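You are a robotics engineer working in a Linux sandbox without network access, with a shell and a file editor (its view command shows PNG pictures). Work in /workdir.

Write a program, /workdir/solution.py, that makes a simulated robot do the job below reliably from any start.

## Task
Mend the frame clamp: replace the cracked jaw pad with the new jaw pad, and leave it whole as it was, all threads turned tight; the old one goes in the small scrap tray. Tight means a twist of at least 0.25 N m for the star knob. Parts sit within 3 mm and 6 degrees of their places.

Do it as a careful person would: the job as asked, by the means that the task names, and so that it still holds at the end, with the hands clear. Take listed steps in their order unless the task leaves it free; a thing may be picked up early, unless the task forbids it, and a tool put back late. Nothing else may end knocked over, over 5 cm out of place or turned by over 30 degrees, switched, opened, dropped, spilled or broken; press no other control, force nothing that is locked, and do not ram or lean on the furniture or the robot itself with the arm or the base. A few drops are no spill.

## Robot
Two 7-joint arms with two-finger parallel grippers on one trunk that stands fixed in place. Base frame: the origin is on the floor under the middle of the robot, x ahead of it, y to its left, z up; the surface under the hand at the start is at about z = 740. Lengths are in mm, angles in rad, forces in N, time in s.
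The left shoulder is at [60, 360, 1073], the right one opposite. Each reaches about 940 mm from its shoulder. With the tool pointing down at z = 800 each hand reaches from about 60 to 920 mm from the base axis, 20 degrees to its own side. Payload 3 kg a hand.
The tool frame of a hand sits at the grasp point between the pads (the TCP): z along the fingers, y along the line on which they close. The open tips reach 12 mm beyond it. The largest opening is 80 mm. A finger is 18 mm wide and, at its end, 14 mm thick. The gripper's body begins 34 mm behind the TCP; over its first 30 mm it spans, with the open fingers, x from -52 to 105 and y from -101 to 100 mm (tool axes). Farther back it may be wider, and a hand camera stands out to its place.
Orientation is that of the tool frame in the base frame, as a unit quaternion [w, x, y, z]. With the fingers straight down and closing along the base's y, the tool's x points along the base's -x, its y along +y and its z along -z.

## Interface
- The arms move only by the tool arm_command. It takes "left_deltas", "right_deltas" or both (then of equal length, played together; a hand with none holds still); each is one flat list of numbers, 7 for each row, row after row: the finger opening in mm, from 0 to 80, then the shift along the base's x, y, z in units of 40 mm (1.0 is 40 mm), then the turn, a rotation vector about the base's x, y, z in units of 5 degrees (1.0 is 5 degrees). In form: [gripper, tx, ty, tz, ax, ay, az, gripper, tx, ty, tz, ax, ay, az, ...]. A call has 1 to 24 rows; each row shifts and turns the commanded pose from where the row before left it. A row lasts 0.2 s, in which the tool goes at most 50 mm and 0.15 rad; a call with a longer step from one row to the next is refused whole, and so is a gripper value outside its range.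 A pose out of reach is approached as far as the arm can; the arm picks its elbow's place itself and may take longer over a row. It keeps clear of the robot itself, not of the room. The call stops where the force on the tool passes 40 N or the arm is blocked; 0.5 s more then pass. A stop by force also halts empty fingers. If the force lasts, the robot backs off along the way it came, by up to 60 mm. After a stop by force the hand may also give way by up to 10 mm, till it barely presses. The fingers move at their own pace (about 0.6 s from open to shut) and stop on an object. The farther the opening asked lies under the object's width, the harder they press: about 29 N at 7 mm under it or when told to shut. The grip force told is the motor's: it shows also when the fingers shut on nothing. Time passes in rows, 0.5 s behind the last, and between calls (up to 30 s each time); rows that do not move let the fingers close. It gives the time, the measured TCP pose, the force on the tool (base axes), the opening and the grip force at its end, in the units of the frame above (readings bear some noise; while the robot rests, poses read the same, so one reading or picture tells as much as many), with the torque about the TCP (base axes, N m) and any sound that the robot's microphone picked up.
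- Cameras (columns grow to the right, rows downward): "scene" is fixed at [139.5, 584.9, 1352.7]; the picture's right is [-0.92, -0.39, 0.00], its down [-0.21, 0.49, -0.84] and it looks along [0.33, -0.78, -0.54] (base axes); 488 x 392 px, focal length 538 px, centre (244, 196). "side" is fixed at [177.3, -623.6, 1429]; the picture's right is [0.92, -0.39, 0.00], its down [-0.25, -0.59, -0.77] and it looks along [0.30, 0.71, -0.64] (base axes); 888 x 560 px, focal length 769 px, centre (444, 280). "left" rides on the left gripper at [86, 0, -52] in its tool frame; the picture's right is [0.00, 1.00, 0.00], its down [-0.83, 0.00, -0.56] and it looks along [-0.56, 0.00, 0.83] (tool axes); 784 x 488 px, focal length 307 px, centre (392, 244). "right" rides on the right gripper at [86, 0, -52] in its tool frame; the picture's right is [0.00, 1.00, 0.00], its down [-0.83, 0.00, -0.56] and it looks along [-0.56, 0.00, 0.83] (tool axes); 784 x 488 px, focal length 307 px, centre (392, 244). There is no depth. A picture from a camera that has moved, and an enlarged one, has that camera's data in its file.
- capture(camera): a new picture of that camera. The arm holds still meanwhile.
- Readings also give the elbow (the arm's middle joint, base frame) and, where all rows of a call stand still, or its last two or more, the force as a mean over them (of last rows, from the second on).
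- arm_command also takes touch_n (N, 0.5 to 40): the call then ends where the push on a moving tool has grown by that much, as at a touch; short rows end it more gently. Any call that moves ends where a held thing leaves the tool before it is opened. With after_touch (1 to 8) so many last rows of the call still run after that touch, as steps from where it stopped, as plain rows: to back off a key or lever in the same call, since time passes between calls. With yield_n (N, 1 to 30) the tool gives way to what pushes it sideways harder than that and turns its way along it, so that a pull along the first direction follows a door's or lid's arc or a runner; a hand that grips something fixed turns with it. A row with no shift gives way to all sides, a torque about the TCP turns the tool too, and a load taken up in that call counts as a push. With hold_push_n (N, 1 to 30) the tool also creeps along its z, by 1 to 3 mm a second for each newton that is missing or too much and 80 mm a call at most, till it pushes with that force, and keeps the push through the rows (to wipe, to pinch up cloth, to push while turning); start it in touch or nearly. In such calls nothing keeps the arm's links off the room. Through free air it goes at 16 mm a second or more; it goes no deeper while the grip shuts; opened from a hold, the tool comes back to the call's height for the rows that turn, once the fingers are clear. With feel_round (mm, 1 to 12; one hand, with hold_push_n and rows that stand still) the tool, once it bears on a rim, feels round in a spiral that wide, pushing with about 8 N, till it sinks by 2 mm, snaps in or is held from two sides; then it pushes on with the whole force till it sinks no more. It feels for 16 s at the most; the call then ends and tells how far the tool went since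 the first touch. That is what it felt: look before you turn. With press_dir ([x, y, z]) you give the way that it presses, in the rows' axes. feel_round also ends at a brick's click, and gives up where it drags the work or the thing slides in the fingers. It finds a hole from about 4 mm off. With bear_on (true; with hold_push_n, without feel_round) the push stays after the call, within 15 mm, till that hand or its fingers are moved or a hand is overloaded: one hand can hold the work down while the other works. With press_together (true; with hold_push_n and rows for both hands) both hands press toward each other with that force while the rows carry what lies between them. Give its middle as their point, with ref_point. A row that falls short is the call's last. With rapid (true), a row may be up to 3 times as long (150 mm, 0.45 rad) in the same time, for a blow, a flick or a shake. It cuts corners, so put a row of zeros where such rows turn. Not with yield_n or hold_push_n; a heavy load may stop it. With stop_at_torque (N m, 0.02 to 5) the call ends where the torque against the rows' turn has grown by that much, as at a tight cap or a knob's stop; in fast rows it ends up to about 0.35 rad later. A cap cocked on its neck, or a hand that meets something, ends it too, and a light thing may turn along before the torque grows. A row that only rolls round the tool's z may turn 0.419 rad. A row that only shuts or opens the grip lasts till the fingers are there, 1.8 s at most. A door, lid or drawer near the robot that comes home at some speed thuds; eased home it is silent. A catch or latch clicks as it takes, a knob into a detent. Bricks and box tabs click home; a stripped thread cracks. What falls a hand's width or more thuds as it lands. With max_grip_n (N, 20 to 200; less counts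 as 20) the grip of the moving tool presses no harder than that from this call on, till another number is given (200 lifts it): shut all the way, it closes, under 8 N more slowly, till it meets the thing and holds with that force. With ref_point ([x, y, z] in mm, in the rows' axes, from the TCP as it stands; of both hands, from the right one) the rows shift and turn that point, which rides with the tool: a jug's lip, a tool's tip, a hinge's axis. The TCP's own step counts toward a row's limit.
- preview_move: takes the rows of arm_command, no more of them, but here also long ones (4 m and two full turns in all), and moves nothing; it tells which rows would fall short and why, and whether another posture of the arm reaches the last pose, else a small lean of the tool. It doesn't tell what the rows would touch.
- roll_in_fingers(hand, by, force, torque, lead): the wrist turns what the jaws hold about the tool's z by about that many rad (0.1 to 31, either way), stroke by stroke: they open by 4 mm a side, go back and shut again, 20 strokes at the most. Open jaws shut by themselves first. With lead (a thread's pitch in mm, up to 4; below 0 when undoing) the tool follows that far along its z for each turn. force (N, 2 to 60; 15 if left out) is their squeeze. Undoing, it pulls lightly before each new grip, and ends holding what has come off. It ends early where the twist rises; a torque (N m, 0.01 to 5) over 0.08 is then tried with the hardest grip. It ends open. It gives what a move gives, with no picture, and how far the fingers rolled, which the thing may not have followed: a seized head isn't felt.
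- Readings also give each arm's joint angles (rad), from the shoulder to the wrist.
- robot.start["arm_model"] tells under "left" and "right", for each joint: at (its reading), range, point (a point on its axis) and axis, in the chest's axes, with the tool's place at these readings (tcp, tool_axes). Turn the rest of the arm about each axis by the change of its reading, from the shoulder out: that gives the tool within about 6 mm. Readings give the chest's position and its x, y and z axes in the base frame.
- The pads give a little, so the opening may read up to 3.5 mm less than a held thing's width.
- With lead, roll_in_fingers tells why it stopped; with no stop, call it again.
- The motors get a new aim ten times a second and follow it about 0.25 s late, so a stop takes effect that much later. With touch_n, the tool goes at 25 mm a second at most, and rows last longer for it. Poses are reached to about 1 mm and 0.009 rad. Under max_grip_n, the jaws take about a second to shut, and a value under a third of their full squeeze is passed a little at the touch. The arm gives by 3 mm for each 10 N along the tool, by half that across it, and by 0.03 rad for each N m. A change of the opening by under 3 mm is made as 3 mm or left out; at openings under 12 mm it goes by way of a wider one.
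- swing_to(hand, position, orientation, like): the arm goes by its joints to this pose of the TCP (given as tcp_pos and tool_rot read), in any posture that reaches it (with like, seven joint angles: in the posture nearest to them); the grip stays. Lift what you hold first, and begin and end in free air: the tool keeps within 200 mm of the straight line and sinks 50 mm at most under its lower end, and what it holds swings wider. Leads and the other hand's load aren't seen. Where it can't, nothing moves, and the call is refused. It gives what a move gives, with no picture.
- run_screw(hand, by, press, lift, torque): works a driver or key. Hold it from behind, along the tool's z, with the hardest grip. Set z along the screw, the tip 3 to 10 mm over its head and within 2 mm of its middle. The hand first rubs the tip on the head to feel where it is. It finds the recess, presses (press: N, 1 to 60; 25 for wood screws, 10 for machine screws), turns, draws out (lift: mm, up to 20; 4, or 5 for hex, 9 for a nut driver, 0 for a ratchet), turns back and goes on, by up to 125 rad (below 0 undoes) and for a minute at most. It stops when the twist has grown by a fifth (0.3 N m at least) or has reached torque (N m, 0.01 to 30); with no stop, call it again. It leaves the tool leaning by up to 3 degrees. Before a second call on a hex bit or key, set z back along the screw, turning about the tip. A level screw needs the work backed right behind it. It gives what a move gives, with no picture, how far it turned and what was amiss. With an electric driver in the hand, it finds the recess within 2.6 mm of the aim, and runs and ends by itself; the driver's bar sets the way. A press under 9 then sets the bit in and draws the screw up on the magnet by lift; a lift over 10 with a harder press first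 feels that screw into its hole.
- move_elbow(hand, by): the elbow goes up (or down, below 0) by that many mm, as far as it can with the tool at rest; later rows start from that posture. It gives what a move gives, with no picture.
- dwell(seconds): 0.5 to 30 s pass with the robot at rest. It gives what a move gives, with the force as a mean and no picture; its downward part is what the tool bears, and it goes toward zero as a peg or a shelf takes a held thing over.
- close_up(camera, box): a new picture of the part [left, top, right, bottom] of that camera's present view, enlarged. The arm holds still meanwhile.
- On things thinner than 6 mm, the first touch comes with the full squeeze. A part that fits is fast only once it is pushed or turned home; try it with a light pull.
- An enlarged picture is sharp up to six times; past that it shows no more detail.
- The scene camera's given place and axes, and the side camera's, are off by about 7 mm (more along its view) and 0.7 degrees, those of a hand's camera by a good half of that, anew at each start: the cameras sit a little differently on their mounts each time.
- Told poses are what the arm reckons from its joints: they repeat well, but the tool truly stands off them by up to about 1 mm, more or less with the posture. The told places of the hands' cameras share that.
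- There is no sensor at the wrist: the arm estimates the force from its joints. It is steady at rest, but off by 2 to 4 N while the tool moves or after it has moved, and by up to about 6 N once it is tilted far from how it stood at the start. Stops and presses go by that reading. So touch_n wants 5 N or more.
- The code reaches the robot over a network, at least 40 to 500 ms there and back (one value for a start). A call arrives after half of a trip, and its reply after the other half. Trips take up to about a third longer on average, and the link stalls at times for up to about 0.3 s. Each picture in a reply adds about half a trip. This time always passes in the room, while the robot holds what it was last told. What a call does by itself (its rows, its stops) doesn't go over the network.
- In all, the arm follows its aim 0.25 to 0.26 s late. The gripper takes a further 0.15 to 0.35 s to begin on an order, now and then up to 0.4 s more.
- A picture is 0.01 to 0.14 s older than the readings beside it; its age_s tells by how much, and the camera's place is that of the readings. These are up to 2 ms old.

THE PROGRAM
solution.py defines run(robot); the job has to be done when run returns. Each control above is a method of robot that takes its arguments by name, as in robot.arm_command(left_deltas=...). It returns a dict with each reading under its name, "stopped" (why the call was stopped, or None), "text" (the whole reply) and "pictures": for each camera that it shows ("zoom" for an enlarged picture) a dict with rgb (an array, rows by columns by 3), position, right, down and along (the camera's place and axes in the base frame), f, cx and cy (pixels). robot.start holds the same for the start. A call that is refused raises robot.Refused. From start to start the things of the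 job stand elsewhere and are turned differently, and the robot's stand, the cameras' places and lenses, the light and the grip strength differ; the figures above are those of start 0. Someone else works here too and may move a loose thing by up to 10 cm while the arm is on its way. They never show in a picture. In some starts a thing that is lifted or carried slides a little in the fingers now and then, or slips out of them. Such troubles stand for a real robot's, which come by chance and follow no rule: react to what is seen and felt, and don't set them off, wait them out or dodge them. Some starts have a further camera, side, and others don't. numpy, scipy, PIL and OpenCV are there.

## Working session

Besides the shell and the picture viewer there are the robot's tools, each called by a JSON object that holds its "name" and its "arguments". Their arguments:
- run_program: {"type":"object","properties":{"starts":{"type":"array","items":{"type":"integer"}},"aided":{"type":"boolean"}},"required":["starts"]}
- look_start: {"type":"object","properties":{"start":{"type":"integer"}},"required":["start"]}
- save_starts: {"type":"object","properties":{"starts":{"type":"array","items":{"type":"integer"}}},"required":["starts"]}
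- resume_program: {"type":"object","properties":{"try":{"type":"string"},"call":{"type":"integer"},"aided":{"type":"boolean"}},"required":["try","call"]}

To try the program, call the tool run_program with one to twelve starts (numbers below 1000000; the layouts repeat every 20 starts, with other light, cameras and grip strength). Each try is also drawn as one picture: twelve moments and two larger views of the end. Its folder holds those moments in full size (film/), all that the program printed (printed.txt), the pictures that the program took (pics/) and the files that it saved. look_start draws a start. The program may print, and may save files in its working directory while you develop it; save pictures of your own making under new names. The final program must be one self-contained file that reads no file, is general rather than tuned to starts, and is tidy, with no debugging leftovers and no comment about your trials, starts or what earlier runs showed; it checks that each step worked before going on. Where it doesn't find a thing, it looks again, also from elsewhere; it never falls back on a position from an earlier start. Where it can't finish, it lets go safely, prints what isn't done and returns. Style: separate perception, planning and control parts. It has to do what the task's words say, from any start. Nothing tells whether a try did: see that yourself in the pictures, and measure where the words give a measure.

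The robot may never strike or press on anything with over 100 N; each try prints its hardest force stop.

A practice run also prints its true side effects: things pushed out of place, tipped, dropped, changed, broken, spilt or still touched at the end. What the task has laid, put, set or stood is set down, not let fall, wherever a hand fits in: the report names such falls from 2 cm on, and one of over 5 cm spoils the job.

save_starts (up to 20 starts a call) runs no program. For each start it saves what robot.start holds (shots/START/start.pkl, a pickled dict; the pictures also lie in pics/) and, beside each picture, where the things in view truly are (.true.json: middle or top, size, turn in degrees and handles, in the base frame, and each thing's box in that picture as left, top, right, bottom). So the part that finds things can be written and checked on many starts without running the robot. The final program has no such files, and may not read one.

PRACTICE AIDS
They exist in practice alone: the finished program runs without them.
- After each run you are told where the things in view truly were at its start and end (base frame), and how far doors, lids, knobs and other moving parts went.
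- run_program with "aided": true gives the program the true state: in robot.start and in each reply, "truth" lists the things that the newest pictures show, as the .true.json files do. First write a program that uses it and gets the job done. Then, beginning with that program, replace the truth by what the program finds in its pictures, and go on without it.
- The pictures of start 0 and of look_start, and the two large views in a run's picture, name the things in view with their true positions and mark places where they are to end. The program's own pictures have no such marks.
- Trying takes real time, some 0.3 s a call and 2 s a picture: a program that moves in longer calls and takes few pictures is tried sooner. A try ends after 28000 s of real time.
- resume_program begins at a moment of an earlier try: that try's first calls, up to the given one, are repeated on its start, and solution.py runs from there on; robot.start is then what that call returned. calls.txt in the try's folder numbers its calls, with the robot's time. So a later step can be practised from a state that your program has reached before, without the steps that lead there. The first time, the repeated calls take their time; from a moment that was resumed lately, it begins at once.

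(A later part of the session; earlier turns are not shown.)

```bash
cd /workdir; cat > lst.py <<'E'
import json,glob,pickle
for s in range(20):
    T={}
    for f in sorted(glob.glob(f'shots/{s}/pics/*.true.json')):
        for t in json.load(open(f))['things']:
            T[t['name']]=t
    st=pickle.load(open(f'shots/{s}/start.pkl','rb'))
    print('==',s,list(st['pictures']),st['left_tcp_pos'],st['right_tcp_pos'],st['chest position'], {c:(p['rgb'].shape[:2],p['f']) for c,p in st['pictures'].items()})
    for n,t in sorted(T.items()):
        if any(k in n for k in ['clamp','jaw','knob','washer','scrap']):
            if n=='clamp scrap':continue
            print('   ',n,t.get('centre'),t.get('size'),t.get('yaw'),t.get('tilt'),t.get('foot_top_z'))
    print('    other:',[(n,t.get('centre')) for n,t in T.items() if not any(k in n for k in ['clamp','jaw','knob','washer','scrap'])])
E
python3 lst.py
```

```text
== 0 ['scene', 'right', 'left', 'side'] [495.8, 218.1, 1037.2] [558.2, -297.9, 1084.0] [-0.2, 0.2, 1073.0] {'scene': ((392, 488), 538.5), 'right': ((488, 784), 306.9), 'left': ((488, 784), 306.9), 'side': ((560, 888), 769.3)}
    clamp lower jaw [490.0, -53.0, 792.0] [208.0, 54.0, 86.0] -90.0 0 [749.0, 835.0]
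    clamp upper jaw [490.0, -17.0, 810.0] [126.0, 44.0, 18.0] -90.0 0 [801.0, 819.0]
    cracked jaw pad [490.0, 20.0, 784.0] [44.0, 40.0, 30.0] -90.0 0 [769.0, 799.0]
    frame clamp kit board [445.0, -30.0, 751.0] [560.0, 330.0, 22.0] -90.0 0 [740.0, 761.0]
    frame clamp leaflet [777.0, -75.0, 873.0] [420.0, 193.0, 265.0] -92.0 0 [740.0, 1005.0]
    new jaw pad [386.0, 81.0, 764.0] [44.0, 40.0, 30.0] -54.0 0 [749.0, 779.0]
    small scrap tray [520.0, -235.0, 763.0] [110.0, 90.0, 28.0] -90.0 0 [749.0, 777.0]
    star knob [489.0, -31.0, 839.0] [49.0, 47.0, 28.0] -90.0 0 [825.0, 853.0]
    thrust washer [490.0, -31.0, 822.0] [29.0, 30.0, 6.0] -90.0 0 [819.0, 825.0]
    other: [('green crew t-shirt', [644.0, 509.0, 797.0]), ('folded green t-shirt', [691.0, -539.0, 749.0]), ('shirt basket', [640.0, 510.0, 762.0])]
== 1 ['scene', 'right', 'left', 'side'] [663.4, 174.5, 1054.2] [586.7, -341.9, 1056.9] [0.2, -0.1, 1072.9] {'scene': ((392, 488), 538.5), 'right': ((488, 784), 306.9), 'left': ((488, 784), 306.9), 'side': ((560, 888), 729.5)}
    clamp lower jaw [490.0, -53.0, 792.0] [208.0, 54.0, 86.0] -90.0 0 [749.0, 835.0]
    clamp upper jaw [490.0, -17.0, 810.0] [126.0, 44.0, 18.0] -90.0 0 [801.0, 819.0]
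    cracked jaw pad [490.0, 20.0, 784.0] [44.0, 40.0, 30.0] -90.0 0 [769.0, 799.0]
    frame clamp kit board [445.0, -30.0, 751.0] [560.0, 330.0, 22.0] -90.0 0 [740.0, 761.0]
    frame clamp leaflet [743.0, 68.0, 873.0] [420.0, 193.0, 265.0] -95.0 0 [740.0, 1005.0]
    new jaw pad [392.0, 4.0, 764.0] [44.0, 40.0, 30.0] 26.0 0 [749.0, 779.0]
    small scrap tray [520.0, -235.0, 763.0] [110.0, 90.0, 28.0] -90.0 0 [749.0, 777.0]
    star knob [489.0, -31.0, 839.0] [49.0, 47.0, 28.0] -90.0 0 [825.0, 853.0]
    thrust washer [490.0, -31.0, 822.0] [29.0, 30.0, 6.0] -90.0 0 [819.0, 825.0]
    other: [('folded green t-shirt', [691.0, -539.0, 749.0]), ('green crew t-shirt', [644.0, 509.0, 797.0])]
== 2 ['scene', 'right', 'left', 'side'] [543.2, 195.4, 1067.8] [520.8, -248.3, 1086.3] [0.1, -0.1, 1072.9] {'scene': ((392, 488), 414.2), 'right': ((488, 784), 306.9), 'left': ((488, 784), 306.9), 'side': ((560, 888), 769.3)}
    clamp lower jaw [590.0, -103.0, 792.0] [208.0, 54.0, 86.0] -90.0 0 [749.0, 835.0]
    clamp upper jaw [590.0, -67.0, 810.0] [126.0, 44.0, 18.0] -90.0 0 [801.0, 819.0]
    cracked jaw pad [590.0, -30.0, 784.0] [44.0, 40.0, 30.0] -90.0 0 [769.0, 799.0]
    frame clamp kit board [545.0, -80.0, 751.0] [560.0, 330.0, 22.0] -90.0 0 [740.0, 761.0]
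    new jaw pad [497.0, 148.0, 764.0] [44.0, 40.0, 30.0] 159.0 0 [749.0, 779.0]
    small scrap tray [620.0, -285.0, 763.0] [110.0, 90.0, 28.0] -90.0 0 [749.0, 777.0]
    star knob [589.0, -81.0, 839.0] [49.0, 47.0, 28.0] -90.0 0 [825.0, 853.0]
    thrust washer [590.0, -81.0, 822.0] [29.0, 30.0, 6.0] -90.0 0 [819.0, 825.0]
    other: [('green crew t-shirt', [744.0, 459.0, 797.0])]
== 3 ['scene', 'right', 'left', 'side'] [586.2, 283.6, 1109.3] [561.9, -300.0, 1067.2] [0.0, 0.0, 1073.0] {'scene': ((392, 488), 538.5), 'right': ((488, 784), 306.9), 'left': ((488, 784), 306.9), 'side': ((560, 888), 710.5)}
    clamp lower jaw [490.0, -53.0, 792.0] [208.0, 54.0, 86.0] -90.0 0 [749.0, 835.0]
    clamp upper jaw [490.0, -17.0, 810.0] [126.0, 44.0, 18.0] -90.0 0 [801.0, 819.0]
    cracked jaw pad [490.0, 20.0, 784.0] [44.0, 40.0, 30.0] -90.0 0 [769.0, 799.0]
    frame clamp kit board [445.0, -30.0, 751.0] [560.0, 330.0, 22.0] -90.0 0 [740.0, 761.0]
    frame clamp leaflet [741.0, 18.0, 873.0] [420.0, 193.0, 265.0] -93.0 0 [740.0, 1005.0]
    new jaw pad [374.0, 173.0, 764.0] [44.0, 40.0, 30.0] -135.0 0 [749.0, 779.0]
    small scrap tray [520.0, -235.0, 763.0] [110.0, 90.0, 28.0] -90.0 0 [749.0, 777.0]
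    star knob [489.0, -31.0, 839.0] [49.0, 47.0, 28.0] -90.0 0 [825.0, 853.0]
    thrust washer [490.0, -31.0, 822.0] [29.0, 30.0, 6.0] -90.0 0 [819.0, 825.0]
    other: [('green crew t-shirt', [644.0, 509.0, 797.0]), ('folded green t-shirt', [691.0, -539.0, 749.0]), ('shirt basket', [640.0, 510.0, 762.0])]
== 4 ['scene', 'right', 'left', 'side'] [416.2, 330.4, 1056.0] [538.7, -108.4, 1100.0] [-0.0, -0.1, 1072.9] {'scene': ((392, 488), 504.3), 'right': ((488, 784), 306.9), 'left': ((488, 784), 306.9), 'side': ((560, 888), 769.3)}
    clamp lower jaw [540.0, 97.0, 792.0] [208.0, 54.0, 86.0] -90.0 0 [749.0, 835.0]
    clamp upper jaw [540.0, 133.0, 810.0] [126.0, 44.0, 18.0] -90.0 0 [801.0, 819.0]
    cracked jaw pad [540.0, 170.0, 784.0] [44.0, 40.0, 30.0] -90.0 0 [769.0, 799.0]
    frame clamp kit board [495.0, 120.0, 751.0] [560.0, 330.0, 22.0] -90.0 0 [740.0, 761.0]
    frame clamp leaflet [813.0, 40.0, 873.0] [420.0, 193.0, 265.0] -91.0 0 [740.0, 1005.0]
    new jaw pad [475.0, 110.0, 764.0] [44.0, 40.0, 30.0] 75.0 0 [749.0, 779.0]
    small scrap tray [570.0, -85.0, 763.0] [110.0, 90.0, 28.0] -90.0 0 [749.0, 777.0]
    star knob [538.0, 119.0, 839.0] [49.0, 47.0, 28.0] -90.0 0 [825.0, 853.0]
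    thrust washer [540.0, 119.0, 822.0] [29.0, 30.0, 6.0] -90.0 0 [819.0, 825.0]
    other: []
== 5 ['scene', 'right', 'left', 'side'] [511.7, 230.9, 1058.5] [625.6, -276.0, 1092.5] [-0.1, 0.2, 1073.0] {'scene': ((392, 488), 538.5), 'right': ((488, 784), 306.9), 'left': ((488, 784), 306.9), 'side': ((560, 888), 769.3)}
    clamp lower jaw [540.0, -3.0, 792.0] [208.0, 54.0, 86.0] -90.0 0 [749.0, 835.0]
    clamp upper jaw [540.0, 33.0, 810.0] [126.0, 44.0, 18.0] -90.0 0 [801.0, 819.0]
    cracked jaw pad [540.0, 70.0, 784.0] [44.0, 40.0, 30.0] -90.0 0 [769.0, 799.0]
    frame clamp kit board [495.0, 20.0, 751.0] [560.0, 330.0, 22.0] -90.0 0 [740.0, 761.0]
    frame clamp leaflet [795.0, 115.0, 873.0] [420.0, 193.0, 265.0] -85.0 0 [740.0, 1005.0]
    new jaw pad [491.0, 168.0, 764.0] [44.0, 40.0, 30.0] -61.0 0 [749.0, 779.0]
    small scrap tray [570.0, -185.0, 763.0] [110.0, 90.0, 28.0] -90.0 0 [749.0, 777.0]
    star knob [539.0, 19.0, 839.0] [49.0, 47.0, 28.0] -90.0 0 [825.0, 853.0]
    thrust washer [540.0, 19.0, 822.0] [29.0, 30.0, 6.0] -90.0 0 [819.0, 825.0]
    other: [('folded green t-shirt', [741.0, -489.0, 749.0])]
== 6 ['scene', 'right', 'left', 'side'] [636.3, 231.2, 1038.7] [564.5, -385.3, 1078.1] [-0.0, -0.1, 1073.0] {'scene': ((392, 488), 480.2), 'right': ((488, 784), 306.9), 'left': ((488, 784), 306.9), 'side': ((560, 888), 769.3)}
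    clamp lower jaw [490.0, -103.0, 792.0] [208.0, 54.0, 86.0] -90.0 0 [749.0, 835.0]
    clamp upper jaw [490.0, -67.0, 810.0] [126.0, 44.0, 18.0] -90.0 0 [801.0, 819.0]
    cracked jaw pad [490.0, -30.0, 784.0] [44.0, 40.0, 30.0] -90.0 0 [769.0, 799.0]
    frame clamp leaflet [770.0, -31.0, 873.0] [420.0, 193.0, 265.0] -88.0 0 [740.0, 1005.0]
    new jaw pad [492.0, 177.0, 764.0] [44.0, 40.0, 30.0] -52.0 0 [749.0, 779.0]
    small scrap tray [520.0, -285.0, 763.0] [110.0, 90.0, 28.0] -90.0 0 [749.0, 777.0]
    star knob [489.0, -81.0, 839.0] [49.0, 47.0, 28.0] -90.0 0 [825.0, 853.0]
    thrust washer [490.0, -81.0, 822.0] [29.0, 30.0, 6.0] -90.0 0 [819.0, 825.0]
    other: [('green crew t-shirt', [644.0, 459.0, 797.0]), ('shirt basket', [640.0, 460.0, 762.0]), ('folded green t-shirt', [691.0, -589.0, 749.0])]
== 7 ['scene', 'right', 'left', 'side'] [628.7, 260.4, 1083.5] [485.1, -267.6, 1113.5] [0.0, -0.0, 1073.0] {'scene': ((392, 488), 508.7), 'right': ((488, 784), 306.9), 'left': ((488, 784), 306.9), 'side': ((560, 888), 670.0)}
    clamp lower jaw [490.0, -53.0, 792.0] [208.0, 54.0, 86.0] -90.0 0 [749.0, 835.0]
    clamp upper jaw [490.0, -17.0, 810.0] [126.0, 44.0, 18.0] -90.0 0 [801.0, 819.0]
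    cracked jaw pad [490.0, 20.0, 784.0] [44.0, 40.0, 30.0] -90.0 0 [769.0, 799.0]
    frame clamp kit board [445.0, -30.0, 751.0] [560.0, 330.0, 22.0] -90.0 0 [740.0, 761.0]
    frame clamp leaflet [789.0, -5.0, 873.0] [420.0, 193.0, 265.0] -88.0 0 [740.0, 1005.0]
    new jaw pad [441.0, 174.0, 764.0] [44.0, 40.0, 30.0] 139.0 0 [749.0, 779.0]
    small scrap tray [520.0, -235.0, 763.0] [110.0, 90.0, 28.0] -90.0 0 [749.0, 777.0]
    star knob [489.0, -31.0, 839.0] [49.0, 47.0, 28.0] -90.0 0 [825.0, 853.0]
    thrust washer [490.0, -31.0, 822.0] [29.0, 30.0, 6.0] -90.0 0 [819.0, 825.0]
    other: [('green crew t-shirt', [644.0, 509.0, 797.0]), ('shirt basket', [640.0, 510.0, 762.0])]
== 8 ['scene', 'right', 'left', 'side'] [471.8, 251.6, 1108.1] [568.6, -198.0, 1026.5] [0.1, -0.0, 1073.0] {'scene': ((392, 488), 538.5), 'right': ((488, 784), 306.9), 'left': ((488, 784), 306.9), 'side': ((560, 888), 711.4)}
    clamp lower jaw [490.0, 47.0, 792.0] [208.0, 54.0, 86.0] -90.0 0 [749.0, 835.0]
    clamp upper jaw [490.0, 83.0, 810.0] [126.0, 44.0, 18.0] -90.0 0 [801.0, 819.0]
    cracked jaw pad [490.0, 120.0, 784.0] [44.0, 40.0, 30.0] -90.0 0 [769.0, 799.0]
    frame clamp kit board [445.0, 70.0, 751.0] [560.0, 330.0, 22.0] -90.0 0 [740.0, 761.0]
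    frame clamp leaflet [771.0, -7.0, 873.0] [420.0, 193.0, 265.0] -101.0 0 [740.0, 1005.0]
    new jaw pad [484.0, 210.0, 764.0] [44.0, 40.0, 30.0] -127.0 0 [749.0, 779.0]
    small scrap tray [520.0, -135.0, 763.0] [110.0, 90.0, 28.0] -90.0 0 [749.0, 777.0]
    star knob [488.0, 69.0, 839.0] [49.0, 47.0, 28.0] -90.0 0 [825.0, 853.0]
    thrust washer [490.0, 69.0, 822.0] [29.0, 30.0, 6.0] -90.0 0 [819.0, 825.0]
    other: [('folded green t-shirt', [691.0, -439.0, 749.0])]
== 9 ['scene', 'right', 'left', 'side'] [522.7, 266.9, 1014.4] [541.0, -103.6, 1056.6] [-0.2, 0.2, 1073.0] {'scene': ((392, 488), 538.5), 'right': ((488, 784), 306.9), 'left': ((488, 784), 306.9), 'side': ((560, 888), 671.4)}
    clamp lower jaw [490.0, 47.0, 792.0] [208.0, 54.0, 86.0] -90.0 0 [749.0, 835.0]
    clamp upper jaw [490.0, 83.0, 810.0] [126.0, 44.0, 18.0] -90.0 0 [801.0, 819.0]
    cracked jaw pad [490.0, 120.0, 784.0] [44.0, 40.0, 30.0] -90.0 0 [769.0, 799.0]
    frame clamp kit board [445.0, 70.0, 751.0] [560.0, 330.0, 22.0] -90.0 0 [740.0, 761.0]
    frame clamp leaflet [785.0, 106.0, 873.0] [420.0, 193.0, 265.0] -92.0 0 [740.0, 1005.0]
    new jaw pad [393.0, 138.0, 764.0] [44.0, 40.0, 30.0] -170.0 0 [749.0, 779.0]
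    small scrap tray [520.0, -135.0, 763.0] [110.0, 90.0, 28.0] -90.0 0 [749.0, 777.0]
    star knob [488.0, 69.0, 839.0] [49.0, 47.0, 28.0] -90.0 0 [825.0, 853.0]
    thrust washer [490.0, 69.0, 822.0] [29.0, 30.0, 6.0] -90.0 0 [819.0, 825.0]
    other: [('green crew t-shirt', [644.0, 609.0, 797.0]), ('shirt basket', [640.0, 610.0, 762.0])]
== 10 ['scene', 'right', 'left', 'side'] [514.5, 159.1, 1007.8] [552.3, -247.2, 1014.9] [-0.2, -0.0, 1072.9] {'scene': ((392, 488), 458.3), 'right': ((488, 784), 306.9), 'left': ((488, 784), 306.9), 'side': ((560, 888), 769.3)}
    clamp lower jaw [640.0, -3.0, 792.0] [208.0, 54.0, 86.0] -90.0 0 [749.0, 835.0]
    clamp upper jaw [640.0, 33.0, 810.0] [126.0, 44.0, 18.0] -90.0 0 [801.0, 819.0]
    cracked jaw pad [640.0, 70.0, 784.0] [44.0, 40.0, 30.0] -90.0 0 [769.0, 799.0]
    frame clamp kit board [595.0, 20.0, 751.0] [560.0, 330.0, 22.0] -90.0 0 [740.0, 761.0]
    new jaw pad [567.0, -7.0, 764.0] [44.0, 40.0, 30.0] -36.0 0 [749.0, 779.0]
    small scrap tray [670.0, -185.0, 763.0] [110.0, 90.0, 28.0] -90.0 0 [749.0, 777.0]
    star knob [639.0, 19.0, 839.0] [49.0, 47.0, 28.0] -90.0 0 [825.0, 853.0]
    thrust washer [640.0, 19.0, 822.0] [29.0, 30.0, 6.0] -90.0 0 [819.0, 825.0]
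    other: [('folded green t-shirt', [824.0, -494.0, 769.0])]
== 11 ['scene', 'right', 'left', 'side'] [506.2, 290.8, 1053.3] [676.4, -152.7, 1092.4] [-0.0, 0.0, 1073.0] {'scene': ((392, 488), 538.5), 'right': ((488, 784), 306.9), 'left': ((488, 784), 306.9), 'side': ((560, 888), 650.0)}
    clamp lower jaw [590.0, 97.0, 792.0] [208.0, 54.0, 86.0] -90.0 0 [749.0, 835.0]
    clamp upper jaw [590.0, 133.0, 810.0] [126.0, 44.0, 18.0] -90.0 0 [801.0, 819.0]
    cracked jaw pad [590.0, 170.0, 784.0] [44.0, 40.0, 30.0] -90.0 0 [769.0, 799.0]
    frame clamp kit board [545.0, 120.0, 751.0] [560.0, 330.0, 22.0] -90.0 0 [740.0, 761.0]
    frame clamp leaflet [857.0, 134.0, 873.0] [420.0, 193.0, 265.0] -86.0 0 [740.0, 1005.0]
    new jaw pad [511.0, 212.0, 764.0] [44.0, 40.0, 30.0] 77.0 0 [749.0, 779.0]
    small scrap tray [620.0, -85.0, 763.0] [110.0, 90.0, 28.0] -90.0 0 [749.0, 777.0]
    star knob [589.0, 119.0, 839.0] [49.0, 47.0, 28.0] -90.0 0 [825.0, 853.0]
    thrust washer [590.0, 119.0, 822.0] [29.0, 30.0, 6.0] -90.0 0 [819.0, 825.0]
    other: [('folded green t-shirt', [791.0, -389.0, 749.0])]
== 12 ['scene', 'right', 'left', 'side'] [481.8, 182.4, 1053.2] [443.9, -305.7, 1056.3] [-0.1, -0.0, 1073.0] {'scene': ((392, 488), 488.3), 'right': ((488, 784), 306.9), 'left': ((488, 784), 306.9), 'side': ((560, 888), 694.1)}
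    clamp lower jaw [540.0, -103.0, 792.0] [208.0, 54.0, 86.0] -90.0 0 [749.0, 835.0]
    clamp upper jaw [540.0, -67.0, 810.0] [126.0, 44.0, 18.0] -90.0 0 [801.0, 819.0]
    cracked jaw pad [540.0, -30.0, 784.0] [44.0, 40.0, 30.0] -90.0 0 [769.0, 799.0]
    frame clamp kit board [495.0, -80.0, 751.0] [560.0, 330.0, 22.0] -90.0 0 [740.0, 761.0]
    frame clamp leaflet [808.0, -176.0, 873.0] [420.0, 193.0, 265.0] -93.0 0 [740.0, 1005.0]
    new jaw pad [455.0, 128.0, 764.0] [44.0, 40.0, 30.0] 102.0 0 [749.0, 779.0]
    small scrap tray [570.0, -285.0, 763.0] [110.0, 90.0, 28.0] -90.0 0 [749.0, 777.0]
    star knob [539.0, -81.0, 839.0] [49.0, 47.0, 28.0] -90.0 0 [825.0, 853.0]
    thrust washer [540.0, -81.0, 822.0] [29.0, 30.0, 6.0] -90.0 0 [819.0, 825.0]
    other: [('green crew t-shirt', [694.0, 459.0, 797.0])]
== 13 ['scene', 'right', 'left', 'side'] [581.5, 326.7, 1103.3] [600.1, -75.1, 1114.7] [-0.2, 0.0, 1072.8] {'scene': ((392, 488), 538.5), 'right': ((488, 784), 306.9), 'left': ((488, 784), 306.9), 'side': ((560, 888), 769.3)}
    clamp lower jaw [640.0, 97.0, 792.0] [208.0, 54.0, 86.0] -90.0 0 [749.0, 835.0]
    clamp upper jaw [640.0, 133.0, 810.0] [126.0, 44.0, 18.0] -90.0 0 [801.0, 819.0]
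    cracked jaw pad [640.0, 170.0, 784.0] [44.0, 40.0, 30.0] -90.0 0 [769.0, 799.0]
    frame clamp kit board [595.0, 120.0, 751.0] [560.0, 330.0, 22.0] -90.0 0 [740.0, 761.0]
    new jaw pad [536.0, 235.0, 764.0] [44.0, 40.0, 30.0] -165.0 0 [749.0, 779.0]
    small scrap tray [670.0, -85.0, 763.0] [110.0, 90.0, 28.0] -90.0 0 [749.0, 777.0]
    star knob [638.0, 119.0, 839.0] [49.0, 47.0, 28.0] -90.0 0 [825.0, 853.0]
    thrust washer [640.0, 119.0, 822.0] [29.0, 30.0, 6.0] -90.0 0 [819.0, 825.0]
    other: []
== 14 ['scene', 'right', 'left', 'side'] [631.5, 223.1, 1070.9] [600.5, -313.1, 1068.5] [0.0, 0.0, 1072.9] {'scene': ((392, 488), 538.5), 'right': ((488, 784), 306.9), 'left': ((488, 784), 306.9), 'side': ((560, 888), 769.3)}
    clamp lower jaw [640.0, -103.0, 792.0] [208.0, 54.0, 86.0] -90.0 0 [749.0, 835.0]
    clamp upper jaw [640.0, -67.0, 810.0] [126.0, 44.0, 18.0] -90.0 0 [801.0, 819.0]
    cracked jaw pad [640.0, -30.0, 784.0] [44.0, 40.0, 30.0] -90.0 0 [769.0, 799.0]
    frame clamp kit board [595.0, -80.0, 751.0] [560.0, 330.0, 22.0] -90.0 0 [740.0, 761.0]
    new jaw pad [640.0, 149.0, 764.0] [44.0, 40.0, 30.0] -147.0 0 [749.0, 779.0]
    small scrap tray [670.0, -285.0, 763.0] [110.0, 90.0, 28.0] -90.0 0 [749.0, 777.0]
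    star knob [639.0, -81.0, 839.0] [49.0, 47.0, 28.0] -90.0 0 [825.0, 853.0]
    thrust washer [640.0, -81.0, 822.0] [29.0, 30.0, 6.0] -90.0 0 [819.0, 825.0]
    other: [('green crew t-shirt', [794.0, 459.0, 797.0]), ('shirt basket', [790.0, 460.0, 762.0])]
== 15 ['scene', 'right', 'left', 'side'] [425.1, 318.9, 1052.4] [666.6, -161.4, 1057.2] [-0.1, -0.0, 1073.1] {'scene': ((392, 488), 524.1), 'right': ((488, 784), 306.9), 'left': ((488, 784), 306.9), 'side': ((560, 888), 769.3)}
    clamp lower jaw [640.0, 97.0, 792.0] [208.0, 54.0, 86.0] -90.0 0 [749.0, 835.0]
    clamp upper jaw [640.0, 133.0, 810.0] [126.0, 44.0, 18.0] -90.0 0 [801.0, 819.0]
    cracked jaw pad [640.0, 170.0, 784.0] [44.0, 40.0, 30.0] -90.0 0 [769.0, 799.0]
    frame clamp kit board [595.0, 120.0, 751.0] [560.0, 330.0, 22.0] -90.0 0 [740.0, 761.0]
    new jaw pad [566.0, 265.0, 764.0] [44.0, 40.0, 30.0] -99.0 0 [749.0, 779.0]
    small scrap tray [670.0, -85.0, 763.0] [110.0, 90.0, 28.0] -90.0 0 [749.0, 777.0]
    star knob [638.0, 119.0, 839.0] [49.0, 47.0, 28.0] -90.0 0 [825.0, 853.0]
    thrust washer [640.0, 119.0, 822.0] [29.0, 30.0, 6.0] -90.0 0 [819.0, 825.0]
    other: [('folded green t-shirt', [841.0, -389.0, 749.0])]
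== 16 ['scene', 'right', 'left', 'side'] [461.3, 267.0, 1047.9] [634.0, -258.3, 1042.3] [-0.1, 0.1, 1073.1] {'scene': ((392, 488), 534.7), 'right': ((488, 784), 306.9), 'left': ((488, 784), 306.9), 'side': ((560, 888), 769.3)}
    clamp lower jaw [590.0, -3.0, 792.0] [208.0, 54.0, 86.0] -90.0 0 [749.0, 835.0]
    clamp upper jaw [590.0, 33.0, 810.0] [126.0, 44.0, 18.0] -90.0 0 [801.0, 819.0]
    cracked jaw pad [590.0, 70.0, 784.0] [44.0, 40.0, 30.0] -90.0 0 [769.0, 799.0]
    frame clamp kit board [545.0, 20.0, 751.0] [560.0, 330.0, 22.0] -90.0 0 [740.0, 761.0]
    frame clamp leaflet [847.0, 16.0, 873.0] [420.0, 193.0, 265.0] -87.0 0 [740.0, 1005.0]
    new jaw pad [517.0, 179.0, 764.0] [44.0, 40.0, 30.0] -17.0 0 [749.0, 779.0]
    small scrap tray [620.0, -185.0, 763.0] [110.0, 90.0, 28.0] -90.0 0 [749.0, 777.0]
    star knob [589.0, 19.0, 839.0] [49.0, 47.0, 28.0] -90.0 0 [825.0, 853.0]
    thrust washer [590.0, 19.0, 822.0] [29.0, 30.0, 6.0] -90.0 0 [819.0, 825.0]
    other: [('folded green t-shirt', [791.0, -489.0, 749.0])]
== 17 ['scene', 'right', 'left', 'side'] [666.4, 147.1, 1054.1] [501.0, -301.7, 1080.3] [-0.1, 0.0, 1072.9] {'scene': ((392, 488), 515.2), 'right': ((488, 784), 306.9), 'left': ((488, 784), 306.9), 'side': ((560, 888), 769.3)}
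    clamp lower jaw [590.0, -103.0, 792.0] [208.0, 54.0, 86.0] -90.0 0 [749.0, 835.0]
    clamp upper jaw [590.0, -67.0, 810.0] [126.0, 44.0, 18.0] -90.0 0 [801.0, 819.0]
    cracked jaw pad [590.0, -30.0, 784.0] [44.0, 40.0, 30.0] -90.0 0 [769.0, 799.0]
    frame clamp kit board [545.0, -80.0, 751.0] [560.0, 330.0, 22.0] -90.0 0 [740.0, 761.0]
    frame clamp leaflet [882.0, -77.0, 873.0] [420.0, 193.0, 265.0] -102.0 0 [740.0, 1005.0]
    new jaw pad [511.0, -1.0, 764.0] [44.0, 40.0, 30.0] 3.0 0 [749.0, 779.0]
    small scrap tray [620.0, -285.0, 763.0] [110.0, 90.0, 28.0] -90.0 0 [749.0, 777.0]
    star knob [589.0, -81.0, 839.0] [49.0, 47.0, 28.0] -90.0 0 [825.0, 853.0]
    thrust washer [590.0, -81.0, 822.0] [29.0, 30.0, 6.0] -90.0 0 [819.0, 825.0]
    other: [('green crew t-shirt', [744.0, 459.0, 797.0]), ('shirt basket', [740.0, 460.0, 762.0])]
== 18 ['scene', 'right', 'left', 'side'] [598.0, 264.8, 1049.3] [530.3, -160.7, 1090.4] [0.1, 0.0, 1073.1] {'scene': ((392, 488), 538.5), 'right': ((488, 784), 306.9), 'left': ((488, 784), 306.9), 'side': ((560, 888), 769.3)}
    clamp lower jaw [540.0, -3.0, 792.0] [208.0, 54.0, 86.0] -90.0 0 [749.0, 835.0]
    clamp upper jaw [540.0, 33.0, 810.0] [126.0, 44.0, 18.0] -90.0 0 [801.0, 819.0]
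    cracked jaw pad [540.0, 70.0, 784.0] [44.0, 40.0, 30.0] -90.0 0 [769.0, 799.0]
    frame clamp kit board [495.0, 20.0, 751.0] [560.0, 330.0, 22.0] -90.0 0 [740.0, 761.0]
    frame clamp leaflet [791.0, 52.0, 873.0] [420.0, 193.0, 265.0] -91.0 0 [740.0, 1005.0]
    new jaw pad [522.0, 157.0, 764.0] [44.0, 40.0, 30.0] -134.0 0 [749.0, 779.0]
    small scrap tray [570.0, -185.0, 763.0] [110.0, 90.0, 28.0] -90.0 0 [749.0, 777.0]
    star knob [539.0, 19.0, 839.0] [49.0, 47.0, 28.0] -90.0 0 [825.0, 853.0]
    thrust washer [540.0, 19.0, 822.0] [29.0, 30.0, 6.0] -90.0 0 [819.0, 825.0]
    other: [('green crew t-shirt', [694.0, 559.0, 797.0]), ('shirt basket', [690.0, 560.0, 762.0])]
== 19 ['scene', 'right', 'left', 'side'] [608.6, 263.6, 1052.6] [509.2, -304.7, 1040.1] [0.0, 0.0, 1072.9] {'scene': ((392, 488), 488.2), 'right': ((488, 784), 306.9), 'left': ((488, 784), 306.9), 'side': ((560, 888), 769.3)}
    clamp lower jaw [490.0, -53.0, 792.0] [208.0, 54.0, 86.0] -90.0 0 [749.0, 835.0]
    clamp upper jaw [490.0, -17.0, 810.0] [126.0, 44.0, 18.0] -90.0 0 [801.0, 819.0]
    cracked jaw pad [490.0, 20.0, 784.0] [44.0, 40.0, 30.0] -90.0 0 [769.0, 799.0]
    frame clamp kit board [445.0, -30.0, 751.0] [560.0, 330.0, 22.0] -90.0 0 [740.0, 761.0]
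    frame clamp leaflet [775.0, -83.0, 873.0] [420.0, 193.0, 265.0] -88.0 0 [740.0, 1005.0]
    new jaw pad [488.0, 169.0, 764.0] [44.0, 40.0, 30.0] -56.0 0 [749.0, 779.0]
    small scrap tray [520.0, -235.0, 763.0] [110.0, 90.0, 28.0] -90.0 0 [749.0, 777.0]
    star knob [489.0, -31.0, 839.0] [49.0, 47.0, 28.0] -90.0 0 [825.0, 853.0]
    thrust washer [490.0, -31.0, 822.0] [29.0, 30.0, 6.0] -90.0 0 [819.0, 825.0]
    other: [('green crew t-shirt', [644.0, 509.0, 797.0]), ('shirt basket', [640.0, 510.0, 762.0]), ('folded green t-shirt', [691.0, -539.0, 749.0])]
```

```bash
cd /workdir; mkdir -p v; cat > mont.py <<'E'
import pickle,numpy as np,cv2
from PIL import Image
for cam,w in (('side',444),('scene',366),('left',392),('right',392)):
    ims=[]
    for s in range(20):
        st=pickle.load(open(f'shots/{s}/start.pkl','rb'))
        im=st['pictures'][cam]['rgb']
        im=cv2.resize(im,(w,int(im.shape[0]*w/im.shape[1])),interpolation=cv2.INTER_AREA).copy()
        cv2.putText(im,str(s),(5,20),0,0.7,(255,255,0),2)
        ims.append(im)
    Image.fromarray(np.vstack([np.hstack(ims[i*4:i*4+4]) for i in range(5)])).save(f'v/m_{cam}.png')
E
python3 mont.py
```

```text
(no output)
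```

View /workdir/v/m_side.png

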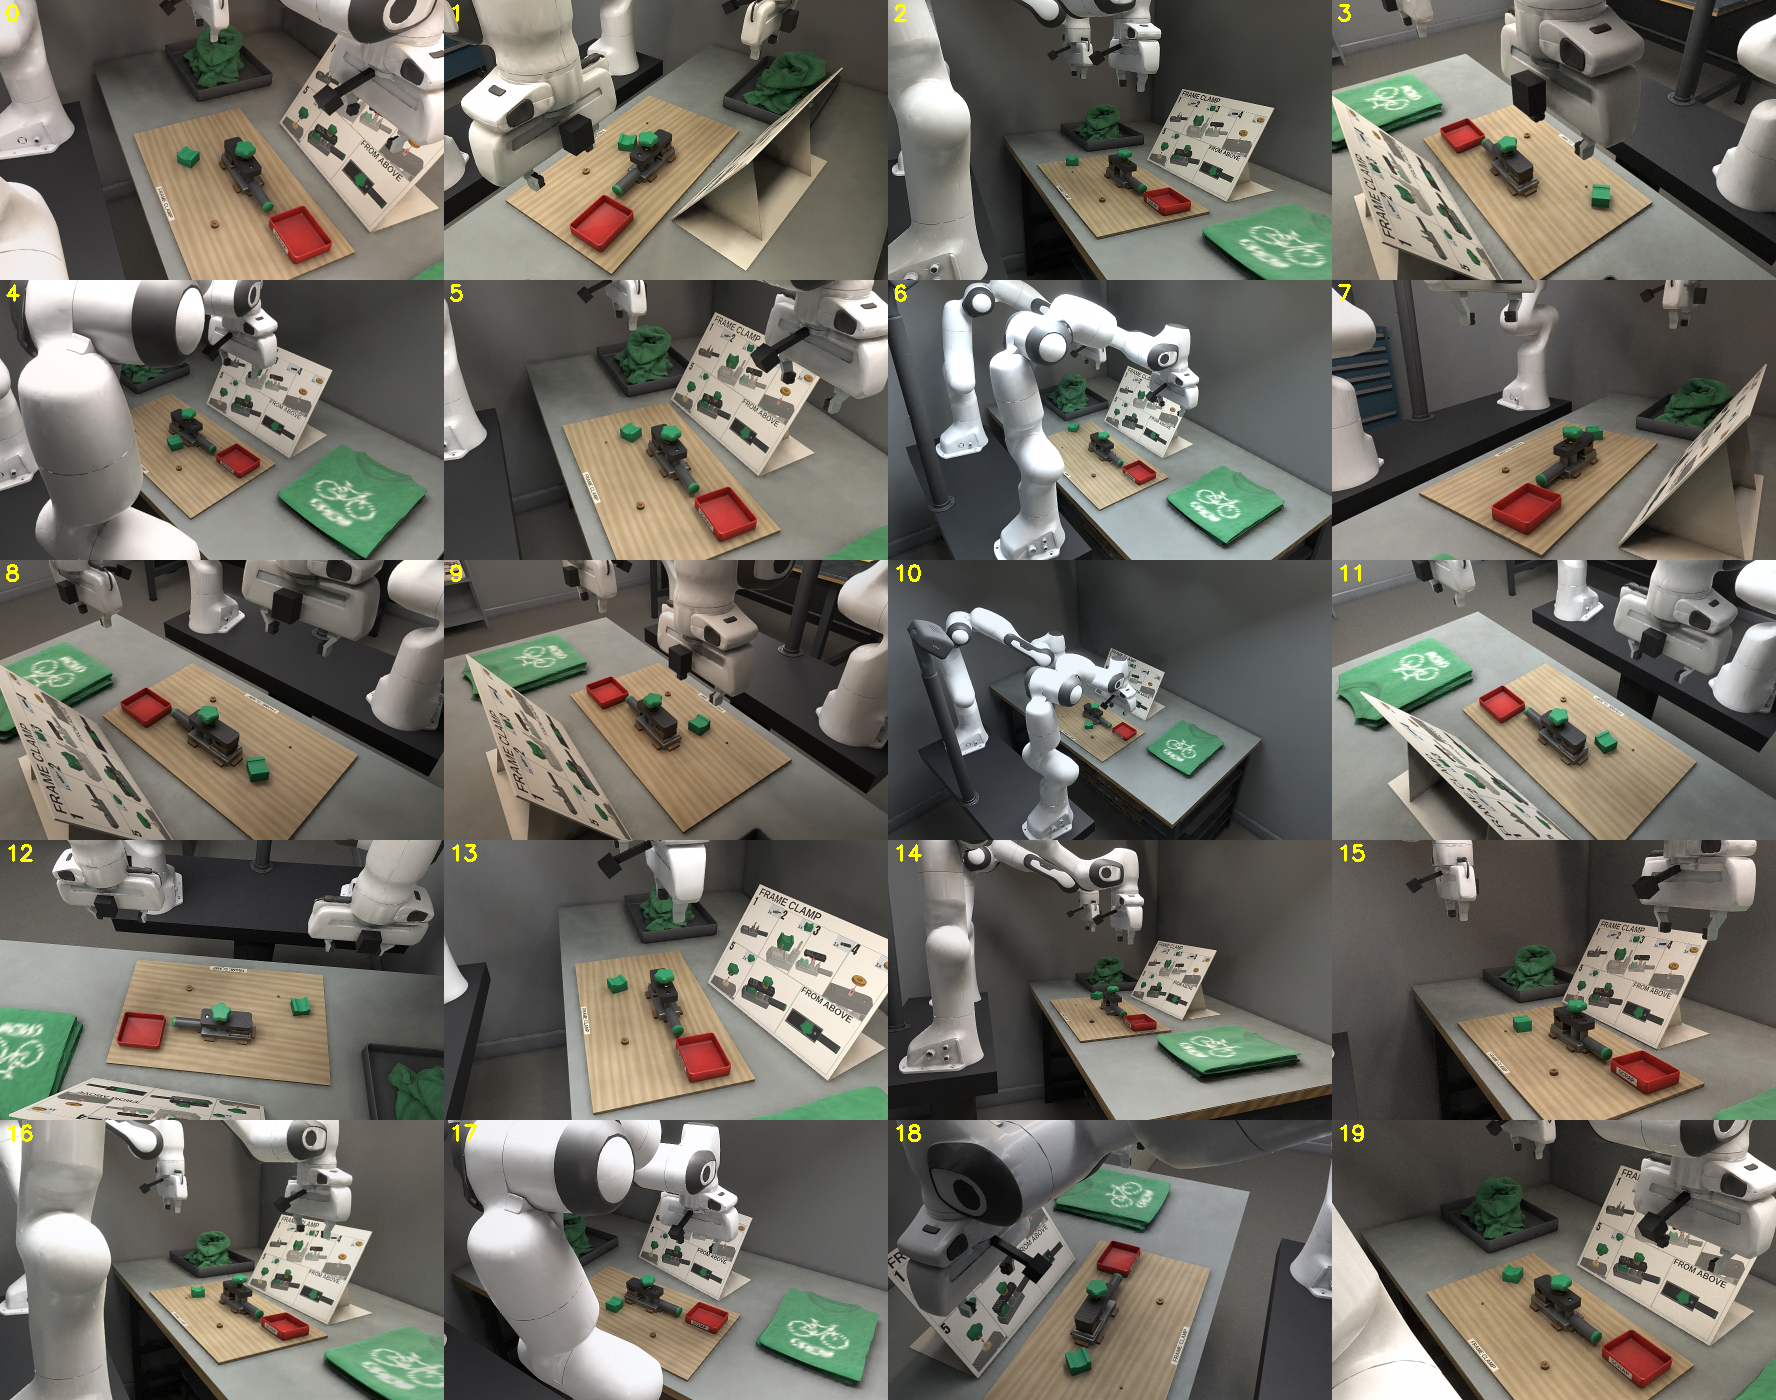

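View /workdir/v/m_scene.png

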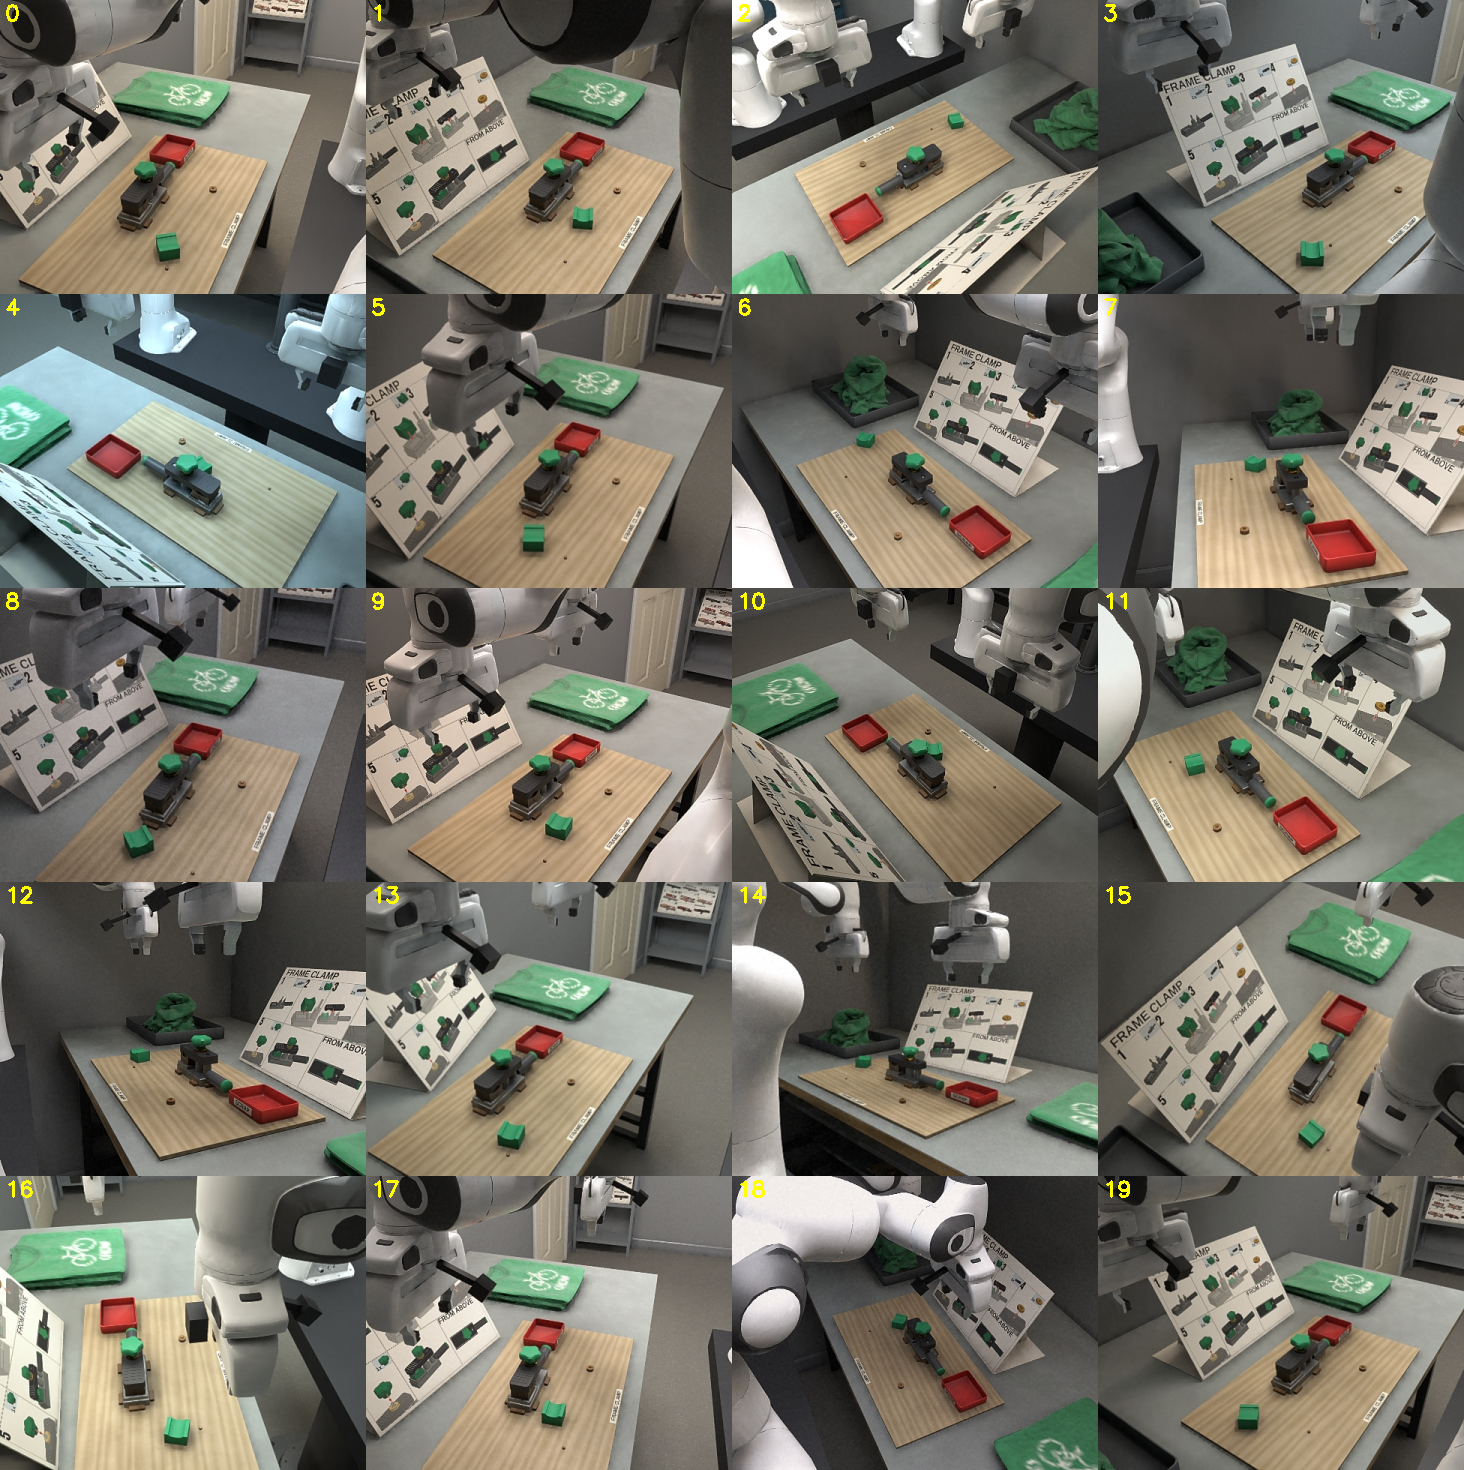

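```bash
cd /workdir; cat > lib0.py <<'E'
import numpy as np, pickle, time
from scipy.spatial.transform import Rotation as Rot
from PIL import Image

def quat_R(q): return Rot.from_quat([q[1],q[2],q[3],q[0]]).as_matrix()
def R_quat(R):
    q=Rot.from_matrix(R).as_quat(); return [float(q[3]),float(q[0]),float(q[1]),float(q[2])]
DOWN=np.diag([-1.,1.,-1.])
def Rz(deg): return Rot.from_euler('z',deg,degrees=True).as_matrix()
def Rx(deg): return Rot.from_euler('x',deg,degrees=True).as_matrix()
def Ry(deg): return Rot.from_euler('y',deg,degrees=True).as_matrix()
def down(yaw=0,pitch=0,roll=0): return Rz(yaw)@Ry(pitch)@Rx(roll)@DOWN
CAMP=np.array([86.,0,-52]); 
class Arm:
    def __init__(s,robot,hand):
        s.r=robot; s.h=hand; s.take(robot.start); s.g=s.w
    def take(s,rep):
        s.rep=rep
        s.p=np.array(rep[s.h+'_tcp_pos'],float); s.R=quat_R(rep[s.h+'_tool_rot']); s.w=rep[s.h+'_grip_width']
        s.F=np.array(rep[s.h+'_force']); s.T=np.array(rep[s.h+'_torque']); s.q=rep[s.h+'_joint angles']
        return rep
    def log(s,t=''):
        e=Rot.from_matrix(s.R@DOWN.T).as_euler('ZYX',degrees=True)
        print(f"{t:14s} t={s.rep['time_s']:.1f} p={s.p} ypr={np.round(e,2)} w={s.w} gf={s.rep[s.h+'_gripper_force']} F={s.F} T={s.T} q={s.q} stop={s.rep['stopped']}",flush=True)
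    def rows(s,rows,**k):
        flat=[]
        for g,d,w in rows: flat+=[float(g)]+[float(x)/40 for x in d]+[float(np.degrees(x))/5 for x in w]
        return s.take(s.r.arm_command(**{s.h+'_deltas':flat},**k))
    def go(s,p=None,R=None,g=None,step=45,astep=0.14,**k):
        p=s.p if p is None else np.array(p,float); R=s.R if R is None else R
        if g is not None: s.g=g
        s.g=min(80,s.g)
        d=p-s.p; w=Rot.from_matrix(R@s.R.T).as_rotvec()
        n=max(1,int(np.ceil(max(np.linalg.norm(d)/step,np.linalg.norm(w)/astep))))
        left=n
        while left>0:
            m=min(24,left); left-=m
            rep=s.rows([(s.g,d/n,w/n)]*m,**k)
            if rep['stopped']: break
        return rep
    def look(s,target,dist,R):
        along=R@np.array([-0.5619,0,0.8272])
        cam=np.array(target)-along*dist
        return s.go(cam-R@CAMP,R)
N=[0]
def save(pic,name):
    pickle.dump(pic,open(name+'.pkl','wb')); Image.fromarray(pic['rgb']).save(name+'.png')
E
cat > e1.py <<'E'
def run(robot):
    L=Arm(robot,'left'); R=Arm(robot,'right')
    print(robot.start.get('truth'))
    R.go([450,-450,1084]); R.log('park')
    print(R.rep['text']); print(list(R.rep['pictures']), list(R.rep))
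    def shot(n,box=None):
        rep=robot.capture(camera='left'); save(rep['pictures']['left'],n)
        if box:
            rep=robot.close_up(camera='left',box=box); print(list(rep['pictures'])); z=rep['pictures']['zoom']; print({k:(v if k!='rgb' else v.shape) for k,v in z.items()}); save(z,n+'_z')
    L.go([450,0,1037]); L.log('a')
    L.look([490,-30,800],190,down(0,0)); L.log('b'); shot('obl',[242,134,542,354])
    L.look([490,-30,800],230,down(0,30)); L.log('c'); shot('top',[242,134,542,354])
    L.go([450,-30,950],down(0,0))
    L.look([490,-10,800],190,down(0,-35)); L.log('d'); shot('low',[262,144,522,344])
    L.go([480,-60,980],down(0,0))
    L.look([770,-75,880],330,down(0,-25)); L.log('e'); shot('leaf',[162,84,622,404])
E
cat lib0.py e1.py > solution.py
```

```text
(no output)
```

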